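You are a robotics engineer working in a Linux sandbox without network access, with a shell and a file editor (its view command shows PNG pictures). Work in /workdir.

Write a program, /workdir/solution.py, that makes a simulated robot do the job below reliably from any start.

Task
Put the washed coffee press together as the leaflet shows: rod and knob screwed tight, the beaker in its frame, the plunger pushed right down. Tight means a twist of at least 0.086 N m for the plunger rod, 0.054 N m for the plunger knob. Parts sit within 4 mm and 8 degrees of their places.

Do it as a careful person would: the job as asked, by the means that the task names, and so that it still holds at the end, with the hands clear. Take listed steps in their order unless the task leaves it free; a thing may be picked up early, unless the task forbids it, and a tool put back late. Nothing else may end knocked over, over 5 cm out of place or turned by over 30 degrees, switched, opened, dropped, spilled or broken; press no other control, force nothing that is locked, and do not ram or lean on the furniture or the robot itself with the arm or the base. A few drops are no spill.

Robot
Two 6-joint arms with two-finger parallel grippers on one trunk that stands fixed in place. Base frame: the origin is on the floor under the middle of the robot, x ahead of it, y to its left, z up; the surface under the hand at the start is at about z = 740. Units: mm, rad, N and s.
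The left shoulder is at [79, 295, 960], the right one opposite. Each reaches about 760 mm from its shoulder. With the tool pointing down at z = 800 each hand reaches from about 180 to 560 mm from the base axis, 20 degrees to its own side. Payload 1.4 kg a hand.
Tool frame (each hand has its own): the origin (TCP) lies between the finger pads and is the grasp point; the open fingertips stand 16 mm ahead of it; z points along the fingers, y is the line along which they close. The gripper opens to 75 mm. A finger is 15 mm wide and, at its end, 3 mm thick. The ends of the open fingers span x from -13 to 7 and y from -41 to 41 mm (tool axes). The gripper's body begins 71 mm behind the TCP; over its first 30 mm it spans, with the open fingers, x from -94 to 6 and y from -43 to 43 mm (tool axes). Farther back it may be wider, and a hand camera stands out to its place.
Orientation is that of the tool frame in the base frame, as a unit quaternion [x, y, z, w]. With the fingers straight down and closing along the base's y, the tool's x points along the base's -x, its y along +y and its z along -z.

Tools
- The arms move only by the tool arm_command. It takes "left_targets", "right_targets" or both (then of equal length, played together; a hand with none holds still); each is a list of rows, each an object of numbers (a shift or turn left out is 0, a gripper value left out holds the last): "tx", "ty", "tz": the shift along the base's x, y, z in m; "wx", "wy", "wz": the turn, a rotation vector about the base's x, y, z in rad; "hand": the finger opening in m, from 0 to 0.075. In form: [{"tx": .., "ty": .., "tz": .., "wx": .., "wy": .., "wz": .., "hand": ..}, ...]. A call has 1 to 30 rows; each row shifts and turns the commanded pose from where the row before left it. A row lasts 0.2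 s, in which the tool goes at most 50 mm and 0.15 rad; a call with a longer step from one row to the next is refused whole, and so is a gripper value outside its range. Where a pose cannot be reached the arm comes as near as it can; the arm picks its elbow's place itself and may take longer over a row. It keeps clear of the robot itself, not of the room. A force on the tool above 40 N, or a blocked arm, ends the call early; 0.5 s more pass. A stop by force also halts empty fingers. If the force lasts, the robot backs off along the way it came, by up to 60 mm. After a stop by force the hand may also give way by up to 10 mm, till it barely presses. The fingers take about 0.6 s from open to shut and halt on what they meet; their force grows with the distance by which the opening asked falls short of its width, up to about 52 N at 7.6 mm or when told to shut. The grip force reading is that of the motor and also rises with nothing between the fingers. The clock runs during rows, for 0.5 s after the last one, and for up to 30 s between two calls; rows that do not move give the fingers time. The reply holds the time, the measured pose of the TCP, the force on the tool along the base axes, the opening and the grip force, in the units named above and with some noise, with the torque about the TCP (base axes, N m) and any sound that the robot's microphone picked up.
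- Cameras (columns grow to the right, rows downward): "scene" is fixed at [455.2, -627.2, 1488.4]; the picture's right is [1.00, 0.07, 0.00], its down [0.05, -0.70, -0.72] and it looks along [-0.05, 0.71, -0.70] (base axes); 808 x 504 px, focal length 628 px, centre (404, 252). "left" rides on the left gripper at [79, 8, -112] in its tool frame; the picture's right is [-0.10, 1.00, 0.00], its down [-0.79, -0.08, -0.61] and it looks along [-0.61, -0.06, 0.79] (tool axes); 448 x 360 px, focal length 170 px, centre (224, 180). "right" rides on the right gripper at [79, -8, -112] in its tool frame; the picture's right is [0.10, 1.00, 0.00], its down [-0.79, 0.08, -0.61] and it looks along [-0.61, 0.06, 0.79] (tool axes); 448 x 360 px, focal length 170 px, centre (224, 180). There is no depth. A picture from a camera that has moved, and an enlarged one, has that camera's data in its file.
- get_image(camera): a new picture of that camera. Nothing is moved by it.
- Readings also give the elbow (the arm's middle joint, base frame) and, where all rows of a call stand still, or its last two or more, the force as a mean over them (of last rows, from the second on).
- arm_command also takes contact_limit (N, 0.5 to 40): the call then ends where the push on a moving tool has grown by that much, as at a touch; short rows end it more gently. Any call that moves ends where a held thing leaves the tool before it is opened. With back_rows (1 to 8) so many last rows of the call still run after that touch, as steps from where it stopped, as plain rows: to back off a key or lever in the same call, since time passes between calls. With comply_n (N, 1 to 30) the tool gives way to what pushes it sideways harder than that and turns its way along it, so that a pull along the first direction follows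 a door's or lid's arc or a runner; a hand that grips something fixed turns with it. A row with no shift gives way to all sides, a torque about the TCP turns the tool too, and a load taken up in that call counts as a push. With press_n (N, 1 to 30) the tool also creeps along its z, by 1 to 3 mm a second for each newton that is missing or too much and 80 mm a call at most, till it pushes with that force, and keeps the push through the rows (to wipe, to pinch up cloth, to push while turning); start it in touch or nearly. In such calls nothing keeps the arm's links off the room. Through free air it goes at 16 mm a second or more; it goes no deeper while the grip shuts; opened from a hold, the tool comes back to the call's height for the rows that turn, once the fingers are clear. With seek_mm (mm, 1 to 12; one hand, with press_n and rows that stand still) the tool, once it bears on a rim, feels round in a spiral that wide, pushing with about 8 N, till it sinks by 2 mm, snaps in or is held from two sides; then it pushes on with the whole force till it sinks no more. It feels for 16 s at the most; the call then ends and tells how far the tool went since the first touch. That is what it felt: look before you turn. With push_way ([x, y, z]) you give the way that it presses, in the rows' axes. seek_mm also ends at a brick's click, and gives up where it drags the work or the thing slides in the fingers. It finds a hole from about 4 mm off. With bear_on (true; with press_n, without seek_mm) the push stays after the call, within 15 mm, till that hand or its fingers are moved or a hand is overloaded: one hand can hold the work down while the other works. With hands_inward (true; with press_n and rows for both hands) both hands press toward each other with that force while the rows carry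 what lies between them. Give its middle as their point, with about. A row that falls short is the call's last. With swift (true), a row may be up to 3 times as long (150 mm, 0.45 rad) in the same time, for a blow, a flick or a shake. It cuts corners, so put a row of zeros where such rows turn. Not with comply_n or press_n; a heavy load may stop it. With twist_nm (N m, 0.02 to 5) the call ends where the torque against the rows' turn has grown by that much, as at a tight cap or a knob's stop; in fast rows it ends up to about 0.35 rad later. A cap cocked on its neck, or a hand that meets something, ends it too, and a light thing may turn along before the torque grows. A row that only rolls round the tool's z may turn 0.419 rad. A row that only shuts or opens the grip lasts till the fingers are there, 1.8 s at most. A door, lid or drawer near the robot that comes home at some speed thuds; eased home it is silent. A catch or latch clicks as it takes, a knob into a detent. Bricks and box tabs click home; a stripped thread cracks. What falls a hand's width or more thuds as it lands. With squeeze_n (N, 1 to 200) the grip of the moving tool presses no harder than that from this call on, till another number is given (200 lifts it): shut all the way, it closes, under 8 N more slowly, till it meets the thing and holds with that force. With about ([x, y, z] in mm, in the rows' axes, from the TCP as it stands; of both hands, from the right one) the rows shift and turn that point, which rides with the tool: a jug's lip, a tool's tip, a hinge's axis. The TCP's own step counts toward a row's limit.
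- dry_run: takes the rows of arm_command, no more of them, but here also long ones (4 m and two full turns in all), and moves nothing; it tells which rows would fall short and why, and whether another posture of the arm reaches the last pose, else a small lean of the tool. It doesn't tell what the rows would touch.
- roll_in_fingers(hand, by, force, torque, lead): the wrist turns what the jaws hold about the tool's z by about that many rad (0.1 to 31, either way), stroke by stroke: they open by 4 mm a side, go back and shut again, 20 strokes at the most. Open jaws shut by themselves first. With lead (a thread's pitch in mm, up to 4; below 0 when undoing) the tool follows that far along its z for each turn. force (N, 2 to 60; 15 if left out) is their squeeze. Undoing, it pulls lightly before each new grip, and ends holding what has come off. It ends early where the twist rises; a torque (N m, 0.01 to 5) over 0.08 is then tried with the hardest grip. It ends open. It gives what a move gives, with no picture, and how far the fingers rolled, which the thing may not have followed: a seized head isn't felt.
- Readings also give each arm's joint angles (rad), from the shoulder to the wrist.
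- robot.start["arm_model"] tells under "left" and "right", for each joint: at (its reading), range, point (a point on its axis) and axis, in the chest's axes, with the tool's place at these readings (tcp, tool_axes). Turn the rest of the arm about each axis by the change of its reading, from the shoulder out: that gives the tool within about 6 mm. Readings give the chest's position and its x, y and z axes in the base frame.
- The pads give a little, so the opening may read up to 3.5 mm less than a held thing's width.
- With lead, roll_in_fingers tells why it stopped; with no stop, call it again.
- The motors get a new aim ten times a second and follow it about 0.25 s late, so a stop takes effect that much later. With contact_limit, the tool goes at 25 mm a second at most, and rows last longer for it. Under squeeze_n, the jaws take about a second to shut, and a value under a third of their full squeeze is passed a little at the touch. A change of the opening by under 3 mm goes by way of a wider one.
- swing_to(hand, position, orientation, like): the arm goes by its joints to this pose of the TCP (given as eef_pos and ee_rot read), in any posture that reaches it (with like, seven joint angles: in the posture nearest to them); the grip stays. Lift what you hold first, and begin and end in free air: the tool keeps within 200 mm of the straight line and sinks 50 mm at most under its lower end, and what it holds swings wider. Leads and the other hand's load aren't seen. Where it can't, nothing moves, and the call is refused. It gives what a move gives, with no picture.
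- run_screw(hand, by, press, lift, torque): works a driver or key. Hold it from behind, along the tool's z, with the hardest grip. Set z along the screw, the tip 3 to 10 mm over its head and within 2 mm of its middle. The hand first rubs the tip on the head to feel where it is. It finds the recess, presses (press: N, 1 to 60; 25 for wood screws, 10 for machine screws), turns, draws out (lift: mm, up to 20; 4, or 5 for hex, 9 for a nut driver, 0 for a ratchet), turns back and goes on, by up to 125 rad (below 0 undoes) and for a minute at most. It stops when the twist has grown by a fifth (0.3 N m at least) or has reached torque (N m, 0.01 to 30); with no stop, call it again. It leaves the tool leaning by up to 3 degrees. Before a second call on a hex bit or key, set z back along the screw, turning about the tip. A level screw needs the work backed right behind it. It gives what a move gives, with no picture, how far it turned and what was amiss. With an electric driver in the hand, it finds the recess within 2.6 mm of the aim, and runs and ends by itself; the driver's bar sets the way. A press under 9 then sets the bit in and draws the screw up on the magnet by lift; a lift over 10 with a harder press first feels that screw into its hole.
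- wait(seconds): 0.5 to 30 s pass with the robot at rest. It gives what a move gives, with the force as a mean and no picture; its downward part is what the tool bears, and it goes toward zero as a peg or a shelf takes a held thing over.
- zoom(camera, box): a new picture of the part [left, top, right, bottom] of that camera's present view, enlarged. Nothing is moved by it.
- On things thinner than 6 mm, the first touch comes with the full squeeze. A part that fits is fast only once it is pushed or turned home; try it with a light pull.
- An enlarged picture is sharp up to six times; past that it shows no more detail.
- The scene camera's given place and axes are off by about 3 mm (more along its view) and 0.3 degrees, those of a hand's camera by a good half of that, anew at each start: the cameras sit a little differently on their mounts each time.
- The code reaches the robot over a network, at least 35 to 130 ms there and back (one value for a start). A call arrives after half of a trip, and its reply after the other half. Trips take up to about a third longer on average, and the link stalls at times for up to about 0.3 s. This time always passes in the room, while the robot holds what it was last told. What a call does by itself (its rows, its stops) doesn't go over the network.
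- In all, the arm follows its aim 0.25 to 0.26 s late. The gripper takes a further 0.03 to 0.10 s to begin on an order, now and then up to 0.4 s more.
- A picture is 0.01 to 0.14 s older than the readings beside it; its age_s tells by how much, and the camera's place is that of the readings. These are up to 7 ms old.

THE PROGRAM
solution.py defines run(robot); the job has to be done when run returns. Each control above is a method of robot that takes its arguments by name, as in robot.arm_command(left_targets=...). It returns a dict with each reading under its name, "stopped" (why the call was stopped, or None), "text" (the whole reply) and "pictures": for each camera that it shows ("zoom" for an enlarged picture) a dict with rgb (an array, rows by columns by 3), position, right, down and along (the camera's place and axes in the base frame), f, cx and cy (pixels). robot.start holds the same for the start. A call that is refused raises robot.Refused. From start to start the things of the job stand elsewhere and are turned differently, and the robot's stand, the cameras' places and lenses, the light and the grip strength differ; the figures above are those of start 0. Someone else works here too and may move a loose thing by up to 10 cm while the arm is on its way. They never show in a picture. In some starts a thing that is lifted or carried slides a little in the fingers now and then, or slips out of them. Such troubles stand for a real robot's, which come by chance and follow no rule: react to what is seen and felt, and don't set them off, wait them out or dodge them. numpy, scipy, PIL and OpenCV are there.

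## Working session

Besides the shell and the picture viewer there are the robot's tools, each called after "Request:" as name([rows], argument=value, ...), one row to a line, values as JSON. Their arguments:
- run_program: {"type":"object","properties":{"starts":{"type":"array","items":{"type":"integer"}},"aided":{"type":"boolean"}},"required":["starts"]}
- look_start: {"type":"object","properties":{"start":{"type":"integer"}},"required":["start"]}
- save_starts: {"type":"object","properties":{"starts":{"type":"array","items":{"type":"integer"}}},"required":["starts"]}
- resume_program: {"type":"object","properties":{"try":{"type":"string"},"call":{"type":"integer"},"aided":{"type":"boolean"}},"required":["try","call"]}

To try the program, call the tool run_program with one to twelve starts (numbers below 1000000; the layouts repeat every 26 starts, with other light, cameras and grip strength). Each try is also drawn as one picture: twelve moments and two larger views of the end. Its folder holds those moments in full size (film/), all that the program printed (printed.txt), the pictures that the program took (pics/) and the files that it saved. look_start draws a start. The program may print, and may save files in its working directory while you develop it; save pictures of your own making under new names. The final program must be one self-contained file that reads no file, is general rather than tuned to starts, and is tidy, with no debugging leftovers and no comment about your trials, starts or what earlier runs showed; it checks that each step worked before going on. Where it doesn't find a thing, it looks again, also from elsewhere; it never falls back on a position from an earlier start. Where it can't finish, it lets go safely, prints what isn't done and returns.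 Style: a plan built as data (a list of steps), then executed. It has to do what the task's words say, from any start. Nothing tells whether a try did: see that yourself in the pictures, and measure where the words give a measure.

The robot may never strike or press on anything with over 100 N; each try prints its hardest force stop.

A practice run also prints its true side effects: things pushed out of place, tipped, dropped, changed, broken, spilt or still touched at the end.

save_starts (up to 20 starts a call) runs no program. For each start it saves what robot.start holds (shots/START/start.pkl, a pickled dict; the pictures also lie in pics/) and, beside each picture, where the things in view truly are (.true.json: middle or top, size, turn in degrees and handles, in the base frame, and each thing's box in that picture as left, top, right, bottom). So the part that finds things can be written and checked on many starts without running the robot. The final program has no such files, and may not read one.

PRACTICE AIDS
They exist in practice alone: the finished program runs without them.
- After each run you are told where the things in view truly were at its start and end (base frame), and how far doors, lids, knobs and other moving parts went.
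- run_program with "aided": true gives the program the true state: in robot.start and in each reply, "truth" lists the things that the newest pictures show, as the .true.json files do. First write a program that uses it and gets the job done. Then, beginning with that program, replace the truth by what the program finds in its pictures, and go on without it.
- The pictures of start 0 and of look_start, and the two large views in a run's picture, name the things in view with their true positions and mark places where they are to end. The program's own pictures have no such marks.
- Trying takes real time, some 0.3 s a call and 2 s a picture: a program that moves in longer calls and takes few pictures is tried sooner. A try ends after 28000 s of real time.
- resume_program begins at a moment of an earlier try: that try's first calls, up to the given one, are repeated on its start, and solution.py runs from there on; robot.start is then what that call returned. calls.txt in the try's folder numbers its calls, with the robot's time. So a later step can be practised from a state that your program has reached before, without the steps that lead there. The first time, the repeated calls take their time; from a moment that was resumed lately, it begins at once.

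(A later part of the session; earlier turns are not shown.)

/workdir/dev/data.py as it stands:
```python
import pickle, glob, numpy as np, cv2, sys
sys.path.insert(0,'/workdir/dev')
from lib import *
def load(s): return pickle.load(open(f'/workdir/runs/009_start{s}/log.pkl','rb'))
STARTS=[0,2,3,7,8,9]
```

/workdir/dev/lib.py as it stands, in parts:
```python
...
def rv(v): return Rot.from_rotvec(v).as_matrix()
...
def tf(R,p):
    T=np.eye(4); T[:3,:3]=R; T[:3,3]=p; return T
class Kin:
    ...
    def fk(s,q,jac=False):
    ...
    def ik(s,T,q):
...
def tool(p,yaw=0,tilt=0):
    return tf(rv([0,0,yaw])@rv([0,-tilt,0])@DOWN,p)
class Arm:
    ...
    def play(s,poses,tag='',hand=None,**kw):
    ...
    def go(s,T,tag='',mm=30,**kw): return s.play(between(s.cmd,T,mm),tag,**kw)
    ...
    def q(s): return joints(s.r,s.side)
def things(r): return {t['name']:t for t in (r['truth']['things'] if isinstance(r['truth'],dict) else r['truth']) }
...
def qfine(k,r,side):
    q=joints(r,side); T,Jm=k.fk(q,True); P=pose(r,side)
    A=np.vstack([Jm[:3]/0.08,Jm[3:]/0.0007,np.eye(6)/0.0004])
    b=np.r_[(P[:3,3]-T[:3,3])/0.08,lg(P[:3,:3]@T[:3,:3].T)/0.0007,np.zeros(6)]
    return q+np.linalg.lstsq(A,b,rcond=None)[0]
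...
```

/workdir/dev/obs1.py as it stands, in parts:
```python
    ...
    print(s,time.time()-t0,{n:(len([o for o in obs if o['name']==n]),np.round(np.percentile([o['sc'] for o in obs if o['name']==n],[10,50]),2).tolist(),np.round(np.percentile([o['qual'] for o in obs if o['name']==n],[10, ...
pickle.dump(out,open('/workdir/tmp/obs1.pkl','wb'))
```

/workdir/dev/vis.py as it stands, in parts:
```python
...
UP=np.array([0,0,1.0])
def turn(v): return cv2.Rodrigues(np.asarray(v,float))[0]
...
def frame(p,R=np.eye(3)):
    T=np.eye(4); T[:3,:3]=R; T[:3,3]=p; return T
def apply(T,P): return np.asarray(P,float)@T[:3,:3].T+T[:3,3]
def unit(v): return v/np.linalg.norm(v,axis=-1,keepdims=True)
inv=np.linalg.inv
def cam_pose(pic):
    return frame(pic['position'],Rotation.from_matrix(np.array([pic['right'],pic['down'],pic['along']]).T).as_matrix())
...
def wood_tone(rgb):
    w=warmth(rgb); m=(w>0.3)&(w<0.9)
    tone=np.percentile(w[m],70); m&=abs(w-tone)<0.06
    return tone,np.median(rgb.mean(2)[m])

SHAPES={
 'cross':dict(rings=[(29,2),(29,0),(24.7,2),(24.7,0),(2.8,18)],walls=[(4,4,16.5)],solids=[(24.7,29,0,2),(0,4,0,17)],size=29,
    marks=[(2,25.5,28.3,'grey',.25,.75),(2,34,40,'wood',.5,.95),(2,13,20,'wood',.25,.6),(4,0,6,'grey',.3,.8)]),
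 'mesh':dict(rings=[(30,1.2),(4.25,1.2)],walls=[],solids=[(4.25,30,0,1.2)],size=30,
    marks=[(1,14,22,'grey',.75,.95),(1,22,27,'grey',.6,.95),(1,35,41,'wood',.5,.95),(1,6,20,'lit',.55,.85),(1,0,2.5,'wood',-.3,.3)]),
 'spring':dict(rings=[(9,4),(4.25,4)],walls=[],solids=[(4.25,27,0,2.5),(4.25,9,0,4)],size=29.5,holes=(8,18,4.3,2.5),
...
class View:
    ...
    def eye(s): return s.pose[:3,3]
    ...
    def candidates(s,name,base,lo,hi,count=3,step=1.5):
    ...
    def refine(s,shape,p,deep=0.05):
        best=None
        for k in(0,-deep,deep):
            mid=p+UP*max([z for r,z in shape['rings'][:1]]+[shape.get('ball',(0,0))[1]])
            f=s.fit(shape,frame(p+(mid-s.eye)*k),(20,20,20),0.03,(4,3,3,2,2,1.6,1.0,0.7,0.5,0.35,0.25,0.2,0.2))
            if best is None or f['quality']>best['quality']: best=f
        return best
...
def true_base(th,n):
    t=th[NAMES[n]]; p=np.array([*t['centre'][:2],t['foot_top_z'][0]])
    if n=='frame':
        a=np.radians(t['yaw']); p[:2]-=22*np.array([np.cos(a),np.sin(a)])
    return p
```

View /workdir/tmp/a.png

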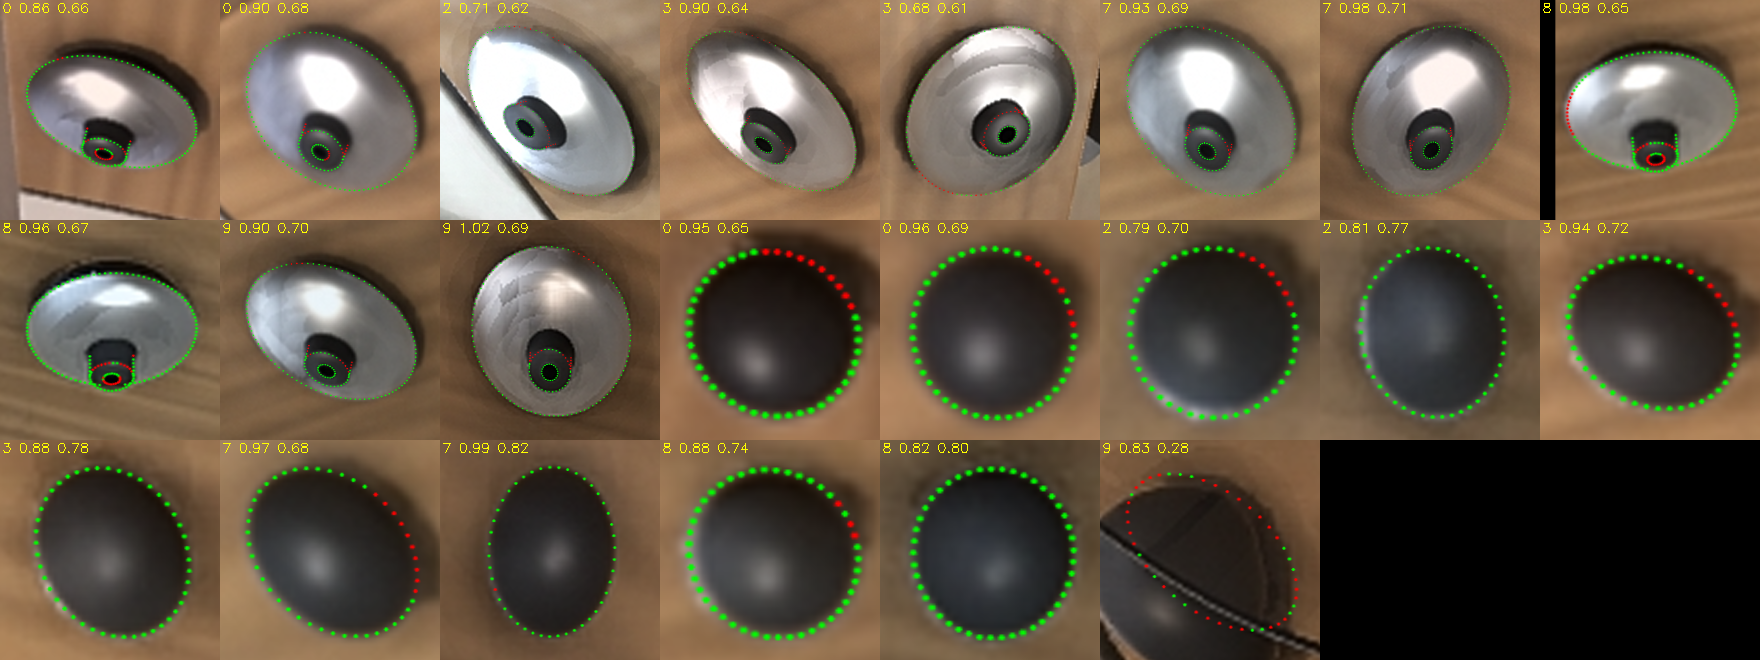

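```bash
cd /workdir/dev; python3 obs1.py | cut -c1-250; cat > ba1.py <<'EOF'
from data import *
from vis import *
from scipy.optimize import least_squares
out=pickle.load(open('/workdir/tmp/obs1.pkl','rb'))
MID={'cross':2,'mesh':1.2,'spring':2.5,'lid':13,'knob':12}
def grav(k,q):
    T=np.eye(4); A=[];P=[];Ts=[]
    for i in range(6):
        A.append(T[:3,:3]@k.ax[i]); P.append(T[:3,:3]@k.pt[i]+T[:3,3])
        R=rv(k.ax[i]*(q[i]-k.at[i])); T=T@tf(R,k.pt[i]-R@k.pt[i])
    tcp=(T@k.T0)
    masses=[(1,(P[1]+P[2])/2,1.4),(2,(P[2]+P[3])/2,1.0),(3,(P[3]+P[4])/2,0.45),(4,P[5],0.4),(5,apply(tcp,[-38,0,-100]),0.7)]
    return np.array([sum(m*9.81*np.cross(c-P[j],-UP)@A[j]/1000 for l,c,m in masses if l>=j) for j in range(6)])
mode=sys.argv[1]
for s in STARTS:
    st,log,shots=load(s)
    for side in ['left','right']:
        k=Kin(st,side)
        O=[o for o in out[s] if o['side']==side and o['qual']>0.5]
        tags=sorted({o['tag'] for o in O}); Q={o['tag']:o['q'] for o in O}; G={t:grav(k,Q[t]) for t in tags}
        Ms=[inv(k.fk(o['q']))@o['C'] for o in O]; M=frame(np.mean([m[:3,3] for m in Ms],0),Rotation.from_matrix([m[:3,:3] for m in Ms]).mean().as_matrix())
        names=list(MID)
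        def res(x,pr=False):
            off=x[:6]; mount=frame(x[6:9],turn(x[9:12])); comp=np.r_[0,x[12:15],x[14],0]; base=frame(x[15:18],turn(x[18:21])); dp=x[21:36].reshape(5,3)
            B=frame([60,300 if side=='left' else -300,900]); base=B@base@inv(B)
            Cs={t:base@k.fk(Q[t]+off+comp*G[t])@mount@M for t in tags}; r=[]
            for o in O:
                Ct=Cs[o['tag']]; m=UP*MID[o['name']]
                pc=o['pc']+o['C'][:3,:3].T@m
                d=apply(inv(Ct),o['p']+dp[names.index(o['name'])]+m)-pc; a=unit(pc); dd=d@a
                r+=[*((d-dd*a)/0.4),dd/(0.012*np.linalg.norm(pc))]
            r=np.array(r)
            if pr: return r.reshape(-1,4)
            pri=dict(a=[2,.004,1e-5,1e-3,1e-5],b=[2,.004,.02,1e-3,1e-5],c=[2,.05,.02,1e-3,1e-5],d=[2,.05,.02,4,.02])[mode]
            return np.r_[r,off/0.05,x[6:9]/pri[0],x[9:12]/pri[1],x[12:15]/pri[2],x[15:18]/pri[3],x[18:21]/pri[4],dp.ravel()/0.3]
        f=least_squares(res,np.zeros(36),loss='soft_l1',x_scale='jac'); r=res(f.x,True); x=f.x
        print(s,side[0],len(O),'lat %.2f'%(0.4*np.median(np.linalg.norm(r[:,:3],axis=1))),'cost %3.0f'%f.cost,'off',(x[:6]*1000).round(),'mt',x[6:9].round(1),(x[9:12]*1000).round(),'comp',(x[12:15]*1000).round(1),*(['base',x[15:18].round(1),(x[18:21]*1000).round()] if mode=='d' else []))
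EOF
for m in a b c d; do echo $m; python3 ba1.py $m; done
```

```text
0 14.426454067230225 {'cross': (12, [1.02, 1.02], [0.62, 0.65]), 'mesh': (4, [0.91, 1.01], [0.74, 0.77]), 'spring': (10, [0.88, 0.97], [0.51, 0.6]), 'lid': (11, [0.83, 0.86], [0.54, 0.66]), 'knob': (14, [0.95, 0.97], [0.61, 0.68])}
2 13.188283920288086 {'cross': (4, [0.66, 0.86], [0.3, 0.69]), 'mesh': (7, [0.97, 1.02], [0.75, 0.78]), 'spring': (15, [0.84, 0.99], [0.57, 0.64]), 'lid': (2, [0.71, 0.74], [0.62, 0.62]), 'knob': (11, [0.72, 0.81], [0.57, 0.73])}
3 11.233853578567505 {'cross': (8, [0.96, 1.02], [0.62, 0.65]), 'mesh': (9, [0.97, 0.99], [0.77, 0.8]), 'spring': (11, [0.91, 0.96], [0.59, 0.6]), 'lid': (4, [0.7, 0.76], [0.61, 0.63]), 'knob': (11, [0.86, 0.93], [0.63, 0.75])}
7 13.2837815284729 {'cross': (16, [0.93, 1.02], [0.56, 0.61]), 'mesh': (9, [0.93, 0.97], [0.73, 0.78]), 'spring': (10, [0.88, 0.93], [0.49, 0.54]), 'lid': (6, [0.77, 0.93], [0.55, 0.59]), 'knob': (9, [0.76, 0.97], [0.65, 0.72])}
8 15.227214813232422 {'cross': (12, [1.01, 1.02], [0.65, 0.66]), 'mesh': (12, [0.93, 1.0], [0.77, 0.79]), 'spring': (12, [0.89, 0.94], [0.55, 0.57]), 'lid': (13, [0.91, 0.98], [0.66, 0.69]), 'knob': (16, [0.78, 0.89], [0.69, 0.75])}
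9 13.933732986450195 {'cross': (13, [0.98, 1.01], [0.61, 0.63]), 'mesh': (7, [0.95, 1.03], [0.77, 0.82]), 'spring': (14, [0.94, 1.01], [0.57, 0.64]), 'lid': (9, [0.8, 0.9], [0.45, 0.62]), 'knob': (3, [0.71, 0.83], [0.45, 0.59])}
a
0 l 24 lat 0.46 cost  84 off [-23. -10.  30. -12. -21. -56.] mt [ 1.2 -0.3 -3.9] [-2.  8.  0.] comp [-0.  0.  0.]
0 r 25 lat 1.44 cost 172 off [-48.  -6.  39.   3. -30. -45.] mt [-0.3  9.4 -9. ] [29. 13. -1.] comp [-0.  0.  0.]
2 l 15 lat 1.72 cost 121 off [-36. -35.  72.  13.  32.  -9.] mt [-7.6 -2.9  0.2] [ 4. 66.  0.] comp [-0. -0.  0.]
2 r 23 lat 0.82 cost  86 off [-24.   7.   7.  -5. -19.  50.] mt [ 0.1  0.7 -7.7] [-3.  1.  0.] comp [-0.  0.  0.]
3 l 23 lat 1.14 cost  98 off [  0.   8.   6. -10.  38. -11.] mt [  1.8  -1.7 -10.8] [-9.  1.  0.] comp [ 0. -0. -0.]
3 r 20 lat 0.56 cost  66 off [ 15.  13.  -3. -25.  30.  29.] mt [ 2.8 -1.  -8.2] [-6. -6.  0.] comp [ 0. -0. -0.]
7 l 23 lat 1.25 cost 108 off [-14.   9.  12.  -7.  -6. -37.] mt [-2.  -3.7 -7.8] [-5.  1.  1.] comp [-0.  0.  0.]
7 r 24 lat 0.76 cost  75 off [  3.   2.  19. -24.  38. -37.] mt [ 0.1  2.7 -8.1] [ 3.  4. -0.] comp [ 0.  0. -0.]
8 l 32 lat 1.40 cost 240 off [-10.  -5.  30.   8.  36.   5.] mt [  1.7  -5.9 -12.9] [-17.  10.   0.] comp [-0.  0.  0.]
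8 r 33 lat 0.73 cost 135 off [-19.   1.  19. -21. -34. -33.] mt [ 2.1 -1.9 -7.2] [-1.  9.  0.] comp [0. 0. 0.]
9 l 21 lat 0.59 cost 120 off [-10. -25.  47. -11.  42. -39.] mt [ 0.3 -4.3 -4.4] [-13.   4.   1.] comp [ 0.  0. -0.]
9 r 22 lat 0.98 cost  68 off [ -9.  11.  -3. -17. -20.  14.] mt [-0.7 -1.9 -5.6] [-10. -13.   0.] comp [ 0. -0. -0.]
b
0 l 24 lat 0.50 cost  78 off [-21.  -9. -44. -10. -21. -54.] mt [-0.5  0.6 -5.3] [-2. 15.  0.] comp [  0.3  13.9 -17.8]
0 r 25 lat 1.32 cost 154 off [-34.   4. -66.  36. -13. -43.] mt [1.3 6.4 0.2] [10.  9. -1.] comp [-1.2 13.2  2.4]
2 l 15 lat 1.05 cost 111 off [-12.  65. 159.  32.  82.   3.] mt [-0.5 -0.7 -1.1] [48. 50.  0.] comp [ -5.9 -27.1  27.2]
2 r 23 lat 0.62 cost  69 off [-19. -27.  28.   1. -12.  47.] mt [0.2 0.7 1.8] [-6.  3.  0.] comp [ 1.3 -4.4 25.4]
3 l 23 lat 0.72 cost  89 off [ -6. -28.  61. -33.  28. -19.] mt [  0.8  -3.3 -11.4] [-18.   4.   0.] comp [ 1.7 -4.1  3.6]
3 r 20 lat 0.57 cost  46 off [  2. -31.  85. -57.  13.  18.] mt [ 1.1  0.6 -9.1] [ 4. -3.  0.] comp [ 2.  -7.7  4.8]
7 l 23 lat 1.35 cost 105 off [-12.  -8.  -5.   2.  -4. -39.] mt [-1.7 -3.6 -1.7] [-3.  1.  1.] comp [0.6 2.4 7.8]
7 r 24 lat 0.59 cost  71 off [  2.  -8. -27. -28.  34. -38.] mt [-1.1  2.7 -8.6] [ 6.  9. -0.] comp [  0.6  10.7 -15.2]
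8 l 32 lat 1.37 cost 213 off [  -6.   -8. -161.   35.   42.    1.] mt [ 1.6 -6.9 -3.5] [-18.  14.   0.] comp [ -0.   31.1 -20.7]
8 r 33 lat 0.83 cost 131 off [-18. -18. -13. -25. -33. -33.] mt [ 0.4 -1.5 -5.6] [-1. 17.  0.] comp [ 0.7  8.5 -9.1]
9 l 21 lat 0.65 cost 115 off [-10. -31. -19. -21.  37. -36.] mt [-1.8 -4.6 -9.3] [-20.  13.   1.] comp [  0.7  15.5 -27. ]
9 r 22 lat 0.75 cost  57 off [-13. -37.  99. -47. -25.  12.] mt [-3.5 -0.3 -4.6] [-1. -2.  0.] comp [  2.2 -11.4  15.4]
c
0 l 24 lat 0.48 cost  74 off [-21. -24. -48. -16. -21. -36.] mt [-3.1  0.4 -4.8] [-5. 28. 19.] comp [  1.   16.7 -20.3]
0 r 25 lat 1.20 cost 148 off [-36.  -8. -52.  26. -17.  14.] mt [ 0.1  5.9 -0.1] [ 20.  15. -60.] comp [-0.3 12.7  3. ]
2 l 15 lat 0.75 cost  85 off [  6.  93. 133.  31. 112. -20.] mt [-0.2  2.5 -0.5] [ 79.  60. -30.] comp [ -7.9 -23.4  14.5]
2 r 23 lat 0.65 cost  67 off [-18. -28.  20.   4. -11.  32.] mt [-0.   0.5  2.4] [-11.   4.  15.] comp [ 1.2 -3.1 25. ]
3 l 23 lat 0.58 cost  83 off [ -9. -42.  58. -37.  24.  15.] mt [  0.   -2.8 -10.1] [-23.   8.  38.] comp [ 2.4 -2.3  3.1]
3 r 20 lat 0.60 cost  45 off [  2. -30.  90. -59.  12.  19.] mt [ 1.6  0.8 -9.6] [ 5. -5. -1.] comp [ 2.  -8.4  4.8]
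7 l 23 lat 1.19 cost 103 off [-15. -17.  -8.  -5.  -8.  11.] mt [-2.2 -3.1 -2.1] [-11.   5.  52.] comp [1.2 4.3 5.2]
7 r 24 lat 0.55 cost  67 off [  1. -22. -31. -33.  32.   2.] mt [-2.5  1.7 -7.9] [ 11.  16. -43.] comp [  1.2  13.2 -16.8]
8 l 32 lat 1.24 cost 205 off [  -7.  -19. -158.   27.   40.   29.] mt [ 0.9 -6.9 -3.7] [-25.  19.  29.] comp [  0.6  32.3 -22.1]
8 r 33 lat 0.82 cost 126 off [-17. -24. -18. -28. -30. -34.] mt [-0.3 -1.3 -5. ] [-2. 23.  2.] comp [  0.9  10.4 -11. ]
9 l 21 lat 0.71 cost 102 off [ -9. -97. -15. -53.  33.  10.] mt [-9.1 -4.2 -6.6] [-35.  47.  49.] comp [  3.8  24.1 -31.9]
9 r 22 lat 0.77 cost  56 off [-13. -27. 103. -42. -26.   3.] mt [-1.9 -0.2 -4.7] [-3. -9.  8.] comp [  1.6 -13.7  17.8]
d
0 l 24 lat 0.33 cost  36 off [-14.  -6.  48. -25. -29. -10.] mt [-0.7 -1.1 -5.9] [-11.   4.  51.] comp [ 1.4  1.4 -4.5] base [ 6.3 -2.2  1.7] [ 12. -33.   2.]
0 r 25 lat 0.56 cost  81 off [ -14. -103.  121.   52.  -13.   -7.] mt [ -5.1   0.5 -14.8] [ -8.  16. -21.] comp [  3.3 -11.9   3.6] base [ 17.5   5.9 -28.3] [-21.  -7.  -2.]
2 l 15 lat 0.48 cost  58 off [-28. -22. 241.  26.  14.  21.] mt [-3.6 -5.5 -0.4] [ 3. 14. 47.] comp [  1.5 -27.9  28.5] base [18.3 -4.5 -2. ] [-12. -35.   4.]
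2 r 23 lat 0.50 cost  49 off [ -3. -43.  28.   3. -16.  27.] mt [-0.8 -0.1 -2.6] [-11.   1.  32.] comp [ 1.8 -0.3  6.6] base [ 7.3 -2.7 -5.6] [-4. -7. -1.]
3 l 23 lat 0.43 cost  47 off [ -2. -35.  89. -37.  25.   7.] mt [ 0.6 -1.1 -8.5] [-15.   2.  22.] comp [ 2.6 -6.2  5.9] base [ 2.9 -2.6 -3.3] [ -0. -26.   0.]
3 r 20 lat 0.34 cost  36 off [ -4. -20.  66. -65.  12.  19.] mt [ 0.2  0.8 -6.6] [ 7.  5. -3.] comp [ 1.8 -5.3  7.8] base [-7.3  0.8  2.2] [ -4. -12.  -1.]
7 l 23 lat 0.59 cost  52 off [ -3.  -9.  58.  18.  -4. -13.] mt [ -2.2  -0.1 -10.2] [ 8. -7. 14.] comp [ 0.9 -7.8  3.6] base [10.2 -3.1 -9.3] [-0. -9.  0.]
7 r 24 lat 0.37 cost  47 off [  3. -23.  62. -29.  40.  -3.] mt [-0.1  1.1 -6.5] [  2.   5. -36.] comp [ 1.2 -3.5  3.9] base [ 3.8  6.2 -0.3] [-1. -7.  0.]
8 l 32 lat 0.92 cost 101 off [  4. -79. 122.  29.  42.  23.] mt [-1.6 -1.2 -8.5] [3. 9. 7.] comp [  3.3 -10.8  16.1] base [20.3 -8.1 -3.9] [13.  5. -1.]
8 r 33 lat 0.90 cost 104 off [-12. -46.  16. -19. -44. -36.] mt [ 0.1 -1.6 -9.4] [6. 9. 5.] comp [ 1.9  4.8 -8.2] base [ 5.7  1.6 -0.7] [-22.   0.  -2.]
9 l 21 lat 0.36 cost  41 off [ -5. -41.  69.   1.  37.   0.] mt [-1.5 -1.3 -2.6] [-8. -0. 38.] comp [ 2.5 -1.3  1.2] base [10.8 -9.9 -1.5] [  9. -21.   1.]
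9 r 22 lat 0.64 cost  53 off [-11. -24.  70. -48. -29.  10.] mt [-3.3  0.3 -6.8] [ 3. -3.  2.] comp [ 1.8 -6.8  6.1] base [-2.2 -1.6 -4.1] [  1. -12.  -2.]
```

```bash
cd /workdir/dev; cat > ba2.py <<'EOF'
from data import *
from vis import *
from scipy.optimize import least_squares
out=pickle.load(open('/workdir/tmp/obs1.pkl','rb'))
MID={'cross':2,'mesh':1.2,'spring':2.5,'lid':13,'knob':12}
src=open('ba1.py').read(); exec(src[src.index('def grav'):src.index('mode=')])
mode=sys.argv[1]; dep={n:[] for n in MID}
for s in STARTS:
    st,log,shots=load(s)
    for side in ['left','right']:
        k=Kin(st,side)
        O=[o for o in out[s] if o['side']==side and o['qual']>0.5]
        tags=sorted({o['tag'] for o in O}); Q={o['tag']:o['q'] for o in O}; G={t:grav(k,Q[t]) for t in tags}
        Ms=[inv(k.fk(o['q']))@o['C'] for o in O]; M=frame(np.mean([m[:3,3] for m in Ms],0),Rotation.from_matrix([m[:3,:3] for m in Ms]).mean().as_matrix())
        names=list(MID); Qm=np.mean(list(Q.values()),0)
        def res(x,pr=False):
            off=x[:6]; mount=frame(x[6:9],turn(x[9:12])); comp=np.r_[0,x[12:15],x[14],0]; fs,k1=x[15:17]; gain=x[17:23]; dp=x[23:38].reshape(5,3); slop=x[38:].reshape(-1,6)
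            Cs={t:k.fk(Q[t]+off+comp*G[t]+gain*(Q[t]-Qm)+slop[i])@mount@M for i,t in enumerate(tags)}; r=[]
            for o in O:
                Ct=Cs[o['tag']]; m=UP*MID[o['name']]
                pc=o['pc']+o['C'][:3,:3].T@m; r2=(pc[0]**2+pc[1]**2)/pc[2]**2
                pc=pc*[1,1,1+fs+k1*r2]
                d=apply(inv(Ct),o['p']+dp[names.index(o['name'])]+m)-pc; a=unit(pc); dd=d@a
                r+=[*((d-dd*a)/0.3),dd/(0.04*np.linalg.norm(pc))]
            r=np.array(r)
            if pr: return r.reshape(-1,4)
            return np.r_[r,off/0.05,x[6:9]/2,x[9:12]/.004,x[12:15]/(.02 if 'c' in mode else 1e-5),x[15]/(.03 if 'f' in mode else 1e-5),x[16]/(.03 if 'k' in mode else 1e-5),gain/(.03 if 'g' in mode else 1e-5),dp.ravel()/0.3,slop.ravel()/(.004 if 's' in mode else 1e-5)]
        f=least_squares(res,np.zeros(38+6*len(tags)),loss='soft_l1',x_scale='jac',max_nfev=40); r=res(f.x,True); x=f.x
        for o,rr in zip(O,r): dep[o['name']].append(rr[3]*4)
        print(s,side[0],len(O),'lat %.2f'%(0.3*np.median(np.linalg.norm(r[:,:3],axis=1))),'cost %3.0f'%f.cost,'off',(x[:6]*1000).round(),'mt',x[6:9].round(1),(x[9:12]*1000).round(),'c',(x[12:15]*1000).round(1),'f,k',(x[15:17]*1000).round(),*(['g',(x[17:23]*1000).round()] if 'g' in mode else []))
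print({n:np.percentile(v,[16,50,84]).round(1) for n,v in dep.items()})
EOF
(for m in cfk ; do echo $m; python3 ba2.py $m; done > ../tmp/o1.txt) & (for m in cg ; do echo $m; python3 ba2.py $m; done > ../tmp/o2.txt); wait; cat ../tmp/o1.txt ../tmp/o2.txt
```

```text
cfk
0 l 24 lat 0.32 cost  72 off [-21.  -6. -95. -10. -22. -49.] mt [-6.7 -0.8 -1.3] [-8. 17.  0.] c [  0.5  24.  -35. ] f,k [-25. -12.]
0 r 25 lat 0.83 cost 162 off [-34.  34. -19.  26. -11. -34.] mt [-7.8  5.5 -0.1] [ 5.  3. -0.] c [-2.2  5.6 -8.3] f,k [-45. -19.]
2 l 15 lat 0.67 cost 108 off [-33.  62.  84.  38.  48.   4.] mt [-18.3  -7.4  -0.5] [ 4. 29.  0.] c [ -3.4 -10.2  -9.8] f,k [-69. -24.]
2 r 23 lat 0.52 cost  83 off [-21. -32.  69.  -3. -13.  47.] mt [-0.   0.7  2.6] [-7.  2.  0.] c [  1.3 -11.   32.4] f,k [-0. -5.]
3 l 23 lat 0.49 cost  88 off [  2.   2.  42. -24.  43.  -7.] mt [ -0.9  -1.5 -12.3] [-8. -0.  0.] c [ 0.3 -3.2 -3.4] f,k [-20.   5.]
3 r 20 lat 0.37 cost  43 off [  6. -20.  64. -55.  17.  23.] mt [-0.9  0.8 -6.8] [ 4. -7.  0.] c [ 1.6 -4.7 -0.8] f,k [-15.  -1.]
7 l 23 lat 0.89 cost 105 off [ -9.  15. -30.  -6.  -1. -32.] mt [-8.5 -4.3  0.3] [-3. -5.  0.] c [ -0.1   7.6 -12.2] f,k [-47.  -4.]
7 r 24 lat 0.29 cost  59 off [  2. -28. -77. -36.  29. -33.] mt [-8.1  4.2 -0.8] [19. 11. -0.] c [  1.7  23.5 -33.8] f,k [-34.  -7.]
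8 l 32 lat 1.33 cost 222 off [  -4.    8. -134.   26.   44.    9.] mt [-4.7 -5.  -4.4] [-11.   9.   0.] c [ -0.7  28.  -33.7] f,k [-32. -11.]
8 r 33 lat 0.55 cost 140 off [-21.  12. -58. -17. -38. -31.] mt [-8.1  0.6 -6.8] [ 6. 10. -0.] c [  0.4  14.9 -29.4] f,k [-31. -11.]
9 l 21 lat 0.49 cost  97 off [ -7. -12. -65. -14.  42. -30.] mt [-9.7 -5.3 -2.6] [-22.   9.   0.] c [  0.2  22.2 -40.8] f,k [-37. -24.]
9 r 22 lat 0.53 cost  71 off [-12. -38.  98. -50. -25.  12.] mt [-6.  -0.  -2.9] [-0. -2.  0.] c [  2.5 -10.8  13.8] f,k [-11.  -2.]
{'cross': array([0.2, 1.5, 2.9]), 'mesh': array([1.2, 1.9, 3.5]), 'spring': array([-1.5,  0.2,  1.7]), 'lid': array([-0.1,  0.7,  2.4]), 'knob': array([-1.8, -0.9,  0.4])}
cg
0 l 24 lat 0.31 cost  50 off [-23.  13. -66.  27. -19. -60.] mt [-2.2 -2.5 -1.2] [ 1. 15.  1.] c [ 1.4  7.  -3.2] f,k [ 0. -0.] g [-14.   6.  17.   3.  -2.  -8.]
0 r 25 lat 0.74 cost 108 off [ -14. -141.   38.   31.    8.  -30.] mt [-3.   1.9 -1.2] [-13.  11.  -0.] c [18.3 -9.5 32.6] f,k [ 0. -0.] g [ -37. -164.   -4.   20.  -28.    4.]
2 l 15 lat 0.48 cost  79 off [-38.  60.  62. 117.  49. -22.] mt [-10.2 -14.4  -0.7] [14. 31.  1.] c [ -1.1 -22.6  14.2] f,k [-0.  0.] g [-38.  32.  45.   4. -48.   2.]
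2 r 23 lat 0.28 cost  55 off [-10. -64. -55.  -0.  -3.  59.] mt [-0.9 -1.   0.2] [-14.  -1.   0.] c [ 7.4  9.8 25.4] f,k [-0.  0.] g [-21. -33.  13.  33. -19.   4.]
3 l 23 lat 0.42 cost  59 off [ 12. -39.  -7.  -0.  46.  -1.] mt [ 1.4 -0.7 -9.2] [-3. -4.  0.] c [ 7.2 -1.6  7.3] f,k [-0.  0.] g [-22. -40.  17.  19. -15.   2.]
3 r 20 lat 0.38 cost  36 off [  8. -22.   1. -21.  17.  25.] mt [ 0.2  0.8 -0.6] [ 7. -1.  0.] c [ 0.2  3.2 -2.1] f,k [-0.  0.] g [ -0.  16.  -0. -11. -34.   4.]
7 l 23 lat 0.60 cost  60 off [ -5. -76. -38.  15.   5. -30.] mt [-2.6 -2.6 -1.3] [ 5. -4.  0.] c [11.   3.2 15.2] f,k [-0.  0.] g [-25. -74.  11.  24. -25.   4.]
7 r 24 lat 0.27 cost  42 off [  7.  -4. -54.  -7.  37. -35.] mt [-0.9  4.1 -2.9] [ 6.  6. -1.] c [ 1.2  9.7 -3.4] f,k [-0.  0.] g [-16.   5.  10.   5. -13.  -7.]
8 l 32 lat 0.71 cost 117 off [  -3. -224.   54.   74.   45.   11.] mt [-0.4 -2.8 -1.8] [1. 7. 0.] c [ 31.8 -26.3  30.1] f,k [0. 0.] g [ -37. -245.   21.   19.  -20.    5.]
8 r 33 lat 0.31 cost 131 off [ -17.  -23. -166.   21.  -36.  -30.] mt [-4.  -0.3 -5.5] [ 2.  9. -0.] c [  4.   28.3 -20.3] f,k [-0.  0.] g [-11. -10.  12.  14. -37.  -7.]
9 l 21 lat 0.39 cost  50 off [  2. -31. -17.   9.  45. -33.] mt [-2.8 -1.8 -2.3] [-1.  0.  0.] c [6.2 2.5 5.7] f,k [0. 0.] g [-40. -51.   6.  14. -11.   6.]
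9 r 22 lat 0.59 cost  60 off [ -8. -44. -39. -37. -21.  17.] mt [-4.  -0.4 -0.1] [ 0. -3.  0.] c [ 2.1 14.2  0.5] f,k [-0.  0.] g [ -6.  16.   7.  13. -33.   4.]
{'cross': array([-0.5,  0.3,  0.8]), 'mesh': array([0.5, 0.8, 1.6]), 'spring': array([-2.4, -1.2,  0.1]), 'lid': array([-0.8, -0.4,  0.2]), 'knob': array([-2.9, -1.8, -0.7])}
```

```bash
cd /workdir; cat > solution.py <<'EOF'
import sys; sys.path.insert(0,'/workdir/dev')
from lib import *
def run(robot):
    log=[]; shots=[]
    th=things(robot.start)
    a=Arm(robot,'right',log); b=Arm(robot,'left',log)
    b.go(tool([250,330,1000]))
    c=np.array(th['cross plate']['centre'])
    for tilt,z in [(0,830),(0.5,830)]:
        a.go(tool([c[0],c[1],930],0.7,tilt)); a.go(tool([c[0],c[1],z],0.7,tilt))
        q0,_=a.k.ik(a.cmd,a.q)
        def shot(tag):
            T=a.T; C=np.array([79,-8,-112.]); d=T[:3,:3].T@(c-T[:3,3])-C
            u=np.array([d@[0.1,1,0],d@[-.79,.08,-.61]])/(d@[-.61,.06,.79])*170+[224,180]
            r=robot.zoom(camera='right',box=[u[0]-55,max(0,u[1]-44),u[0]+55,max(0,u[1]-44)+88])
            shots.append(dict(tag=tag,pic=r['pictures']['zoom'],r=a.r,cmd=a.cmd))
        for j in range(6):
            e=np.eye(6)[j]
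            for sg in (1,-1):
                a.play([a.k.fk(q0-sg*0.05*e),a.k.fk(q0-sg*0.07*e),a.k.fk(q0-sg*0.07*e),a.k.fk(q0-sg*0.03*e)]+[a.k.fk(q0+sg*0.012*e)]*4); shot((j,sg,'loaded'))
                q=q0.copy(); q[j]=a.q[j]-sg*0.006
                a.play([a.k.fk(q)]*2); shot((j,sg,'relaxed'))
    pickle.dump((robot.start,log,shots),open('log.pkl','wb'))
EOF
```

```text
(no output)
```

Request:
run_program(starts=[4], aided=true)

```text
start 4: the program ran to its end; ended at 87 s after 101 calls; force stops 0; side effects: none; picture: runs/010_start4/film.png
truly, at the start (base frame, mm): cross plate middle [367.0, -20.0, 749.0], turned -124.0 degrees; mesh disc middle [320.0, 136.0, 759.0], turned -90.0 degrees; spring plate middle [415.0, 135.0, 760.0], turned -90.0 degrees; press lid middle [350.0, -143.0, 759.0], turned -54.0 degrees; glass beaker middle [491.0, -142.0, 799.0], turned 106.0 degrees; press frame middle [513.0, 12.0, 793.0], turned 31.0 degrees; plunger rod middle [495.0, 135.0, 822.0], turned 180.0 degrees; plunger knob middle [397.0, -231.0, 752.0], turned -162.0 degrees; drying board middle [400.0, 135.0, 749.0], turned -90.0 degrees; pizza box lid flap middle [435.0, 378.0, 741.0], turned to 0.0 degrees (shut 90.0, open 0.0); tea towel middle [387.0, -407.0, 757.0]
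truly, at the end (base frame, mm): cross plate middle [367.0, -20.0, 749.0], turned -124.0 degrees; mesh disc middle [320.0, 136.0, 759.0], turned -90.0 degrees; spring plate middle [415.0, 135.0, 760.0], turned -90.0 degrees; press lid middle [350.0, -143.0, 759.0], turned -54.0 degrees; glass beaker middle [491.0, -142.0, 799.0], turned 106.0 degrees; press frame middle [513.0, 12.0, 793.0], turned 31.0 degrees; plunger rod middle [495.0, 135.0, 822.0], turned 180.0 degrees; plunger knob middle [397.0, -231.0, 752.0], turned -162.0 degrees; drying board middle [400.0, 135.0, 749.0], turned -90.0 degrees; pizza box right lid wing middle [326.0, 488.0, 741.0], turned to 0.0 degrees (shut 90.0, open 0.0); pizza box lid flap middle [435.0, 378.0, 741.0], turned to 0.0 degrees (shut 90.0, open 0.0); pizza box lid middle [435.0, 491.0, 741.0], turned to 0.0 degrees (shut 90.0, open 0.0); leaflet middle [740.0, 48.0, 873.0], turned -79.0 degrees; tea towel middle [387.0, -407.0, 757.0]; pizza box right back ear middle [317.0, 610.0, 741.0], turned to 0.0 degrees (shut 90.0, open 0.0); pizza box left lid wing middle [544.0, 488.0, 741.0], turned to 0.0 degrees (shut 90.0, open 0.0)
truly, parts that move: pizza box lid flap turns from 90 (shut) to 0 (open) degrees: 0 at the start, 0 to 0 on the way, 0 at the end; pizza box right lid wing turns from 90 (shut) to 0 (open) degrees: 0 at the start, 0 to 0 on the way, 0 at the end; pizza box lid turns from 90 (shut) to 0 (open) degrees: 0 at the start, 0 to 0 on the way, 0 at the end; pizza box right back ear turns from 90 (shut) to 0 (open) degrees: 0 at the start, 0 to 0 on the way, 0 at the end; pizza box left lid wing turns from 90 (shut) to 0 (open) degrees: 0 at the start, 0 to 0 on the way, 0 at the end; pizza box back wall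 turns from 90 (shut) to 0 (open) degrees: -0 at the start, -0 to -0 on the way, -0 at the end
```

```bash
cd /workdir/dev; python3 - <<'EOF'
from data import *
from vis import *
st,log,shots=pickle.load(open('../runs/010_start4/log.pkl','rb')); th=things(st); k=Kin(st,'right')
tone=wood_tone(shots[0]['pic']['rgb']); p=true_base(th,'cross'); prev=None
for i,x in enumerate(shots):
    C=cam_pose(x['pic']); v=View(x['pic'],C,tone); c=v.candidates('cross',740,p[:2]-40,p[:2]+40,1)
    f=v.refine(SHAPES['cross'],c[0][1]); P=f['T'][:3,3]
    q=qfine(k,x['r'],'right'); T,Jm=k.fk(q,True); j=x['tag'][0]
    lever=Jm[:3,j]+np.cross(Jm[3:,j],P-T[:3,3]); a=unit(P-v.eye); lp=lever-a*(a@lever)
    if i%4==0: P0=P
    print(x['tag'],'%.2f'%f['quality'],(P-p).round(2),'implied joint lag mrad %.1f'%(1000*(P-P0)@lp/(lp@lp)),'(lever %.0f)'%np.linalg.norm(lp))
EOF
```

```text
(0, 1, 'loaded') 0.55 [-0.28 -3.4  -0.08] implied joint lag mrad 0.0 (lever 413)
(0, 1, 'relaxed') 0.55 [ 0.72 -4.52 -0.24] implied joint lag mrad -3.7 (lever 413)
(0, -1, 'loaded') 0.55 [-0.11 -3.34 -0.36] implied joint lag mrad -0.2 (lever 413)
(0, -1, 'relaxed') 0.56 [-0.46 -2.94 -0.41] implied joint lag mrad 1.1 (lever 413)
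(1, 1, 'loaded') 0.55 [-0.96 -2.58 -0.37] implied joint lag mrad 0.0 (lever 342)
(1, 1, 'relaxed') 0.56 [-0.74 -1.95  0.33] implied joint lag mrad -2.3 (lever 346)
(1, -1, 'loaded') 0.56 [-0.43 -2.43  0.73] implied joint lag mrad -2.5 (lever 350)
(1, -1, 'relaxed') 0.56 [-0.59 -2.52 -0.04] implied joint lag mrad -1.2 (lever 350)
(2, 1, 'loaded') 0.57 [-0.37 -2.14  0.48] implied joint lag mrad 0.0 (lever 436)
(2, 1, 'relaxed') 0.56 [-0.24 -2.26  0.54] implied joint lag mrad -0.1 (lever 436)
(2, -1, 'loaded') 0.55 [-0.46 -2.01  0.86] implied joint lag mrad -0.4 (lever 436)
(2, -1, 'relaxed') 0.56 [-0.51 -2.27  0.61] implied joint lag mrad 0.3 (lever 436)
(3, 1, 'loaded') 0.57 [-0.86 -3.04  0.83] implied joint lag mrad 0.0 (lever 274)
(3, 1, 'relaxed') 0.56 [-0.23 -2.19  0.7 ] implied joint lag mrad -3.3 (lever 274)
(3, -1, 'loaded') 0.56 [ 0.08 -2.03  0.54] implied joint lag mrad -4.2 (lever 275)
(3, -1, 'relaxed') 0.56 [-0.4  -2.28  0.78] implied joint lag mrad -2.7 (lever 275)
(4, 1, 'loaded') 0.57 [ 0.33 -2.85  0.63] implied joint lag mrad 0.0 (lever 245)
(4, 1, 'relaxed') 0.57 [-0.46 -2.21  0.52] implied joint lag mrad -4.1 (lever 245)
(4, -1, 'loaded') 0.56 [-0.53 -2.57  0.66] implied joint lag mrad -3.2 (lever 246)
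(4, -1, 'relaxed') 0.56 [ 0.46 -3.37  0.42] implied joint lag mrad 1.9 (lever 247)
(5, 1, 'loaded') 0.56 [-0.5  -2.52  0.35] implied joint lag mrad 0.0 (lever 40)
(5, 1, 'relaxed') 0.55 [-0.92 -2.97  0.32] implied joint lag mrad -2.0 (lever 41)
(5, -1, 'loaded') 0.56 [-0.73 -2.61  0.5 ] implied joint lag mrad 2.2 (lever 41)
(5, -1, 'relaxed') 0.56 [-0.5  -2.46  0.57] implied joint lag mrad 1.4 (lever 41)
(0, 1, 'loaded') 0.55 [ 1.82 -1.91 -2.91] implied joint lag mrad 0.0 (lever 416)
(0, 1, 'relaxed') 0.56 [ 3.06 -3.71 -2.98] implied joint lag mrad -5.2 (lever 415)
(0, -1, 'loaded') 0.55 [ 2.72 -3.3  -2.99] implied joint lag mrad -3.9 (lever 415)
(0, -1, 'relaxed') 0.55 [ 1.94 -2.36 -3.02] implied joint lag mrad -1.0 (lever 415)
(1, 1, 'loaded') 0.56 [ 1.19 -1.59 -2.86] implied joint lag mrad 0.0 (lever 418)
(1, 1, 'relaxed') 0.55 [ 1.4  -1.46 -2.42] implied joint lag mrad -1.1 (lever 418)
(1, -1, 'loaded') 0.56 [ 2.14 -1.95 -2.2 ] implied joint lag mrad -1.8 (lever 424)
(1, -1, 'relaxed') 0.56 [ 2.21 -2.56 -2.73] implied joint lag mrad -0.4 (lever 424)
(2, 1, 'loaded') 0.56 [ 1.6  -1.53 -2.35] implied joint lag mrad 0.0 (lever 535)
(2, 1, 'relaxed') 0.56 [ 2.03 -1.66 -2.32] implied joint lag mrad -0.4 (lever 535)
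(2, -1, 'loaded') 0.56 [ 2.62 -1.83 -2.48] implied joint lag mrad -0.6 (lever 534)
(2, -1, 'relaxed') 0.56 [ 2.37 -1.97 -2.58] implied joint lag mrad -0.1 (lever 534)
(3, 1, 'loaded') 0.56 [ 2.02 -1.69 -2.36] implied joint lag mrad 0.0 (lever 290)
(3, 1, 'relaxed') 0.55 [ 2.06 -1.57 -2.28] implied joint lag mrad -0.5 (lever 290)
(3, -1, 'loaded') 0.56 [ 2.16 -1.81 -2.5 ] implied joint lag mrad 0.3 (lever 290)
(3, -1, 'relaxed') 0.56 [ 2.25 -2.47 -2.57] implied joint lag mrad 1.4 (lever 290)
(4, 1, 'loaded') 0.56 [ 2.28 -1.97 -2.4 ] implied joint lag mrad 0.0 (lever 244)
(4, 1, 'relaxed') 0.57 [ 1.95 -1.74 -2.4 ] implied joint lag mrad -1.6 (lever 244)
(4, -1, 'loaded') 0.56 [ 1.5  -1.44 -2.52] implied joint lag mrad -3.8 (lever 244)
(4, -1, 'relaxed') 0.57 [ 1.69 -1.58 -2.51] implied joint lag mrad -2.8 (lever 244)
(5, 1, 'loaded') 0.57 [ 1.49 -1.27 -2.52] implied joint lag mrad 0.0 (lever 76)
(5, 1, 'relaxed') 0.56 [ 1.71 -1.5  -2.47] implied joint lag mrad -4.1 (lever 76)
(5, -1, 'loaded') 0.55 [ 2.13 -1.68 -2.33] implied joint lag mrad -9.6 (lever 76)
(5, -1, 'relaxed') 0.55 [ 1.91 -1.52 -2.36] implied joint lag mrad -6.0 (lever 77)
```

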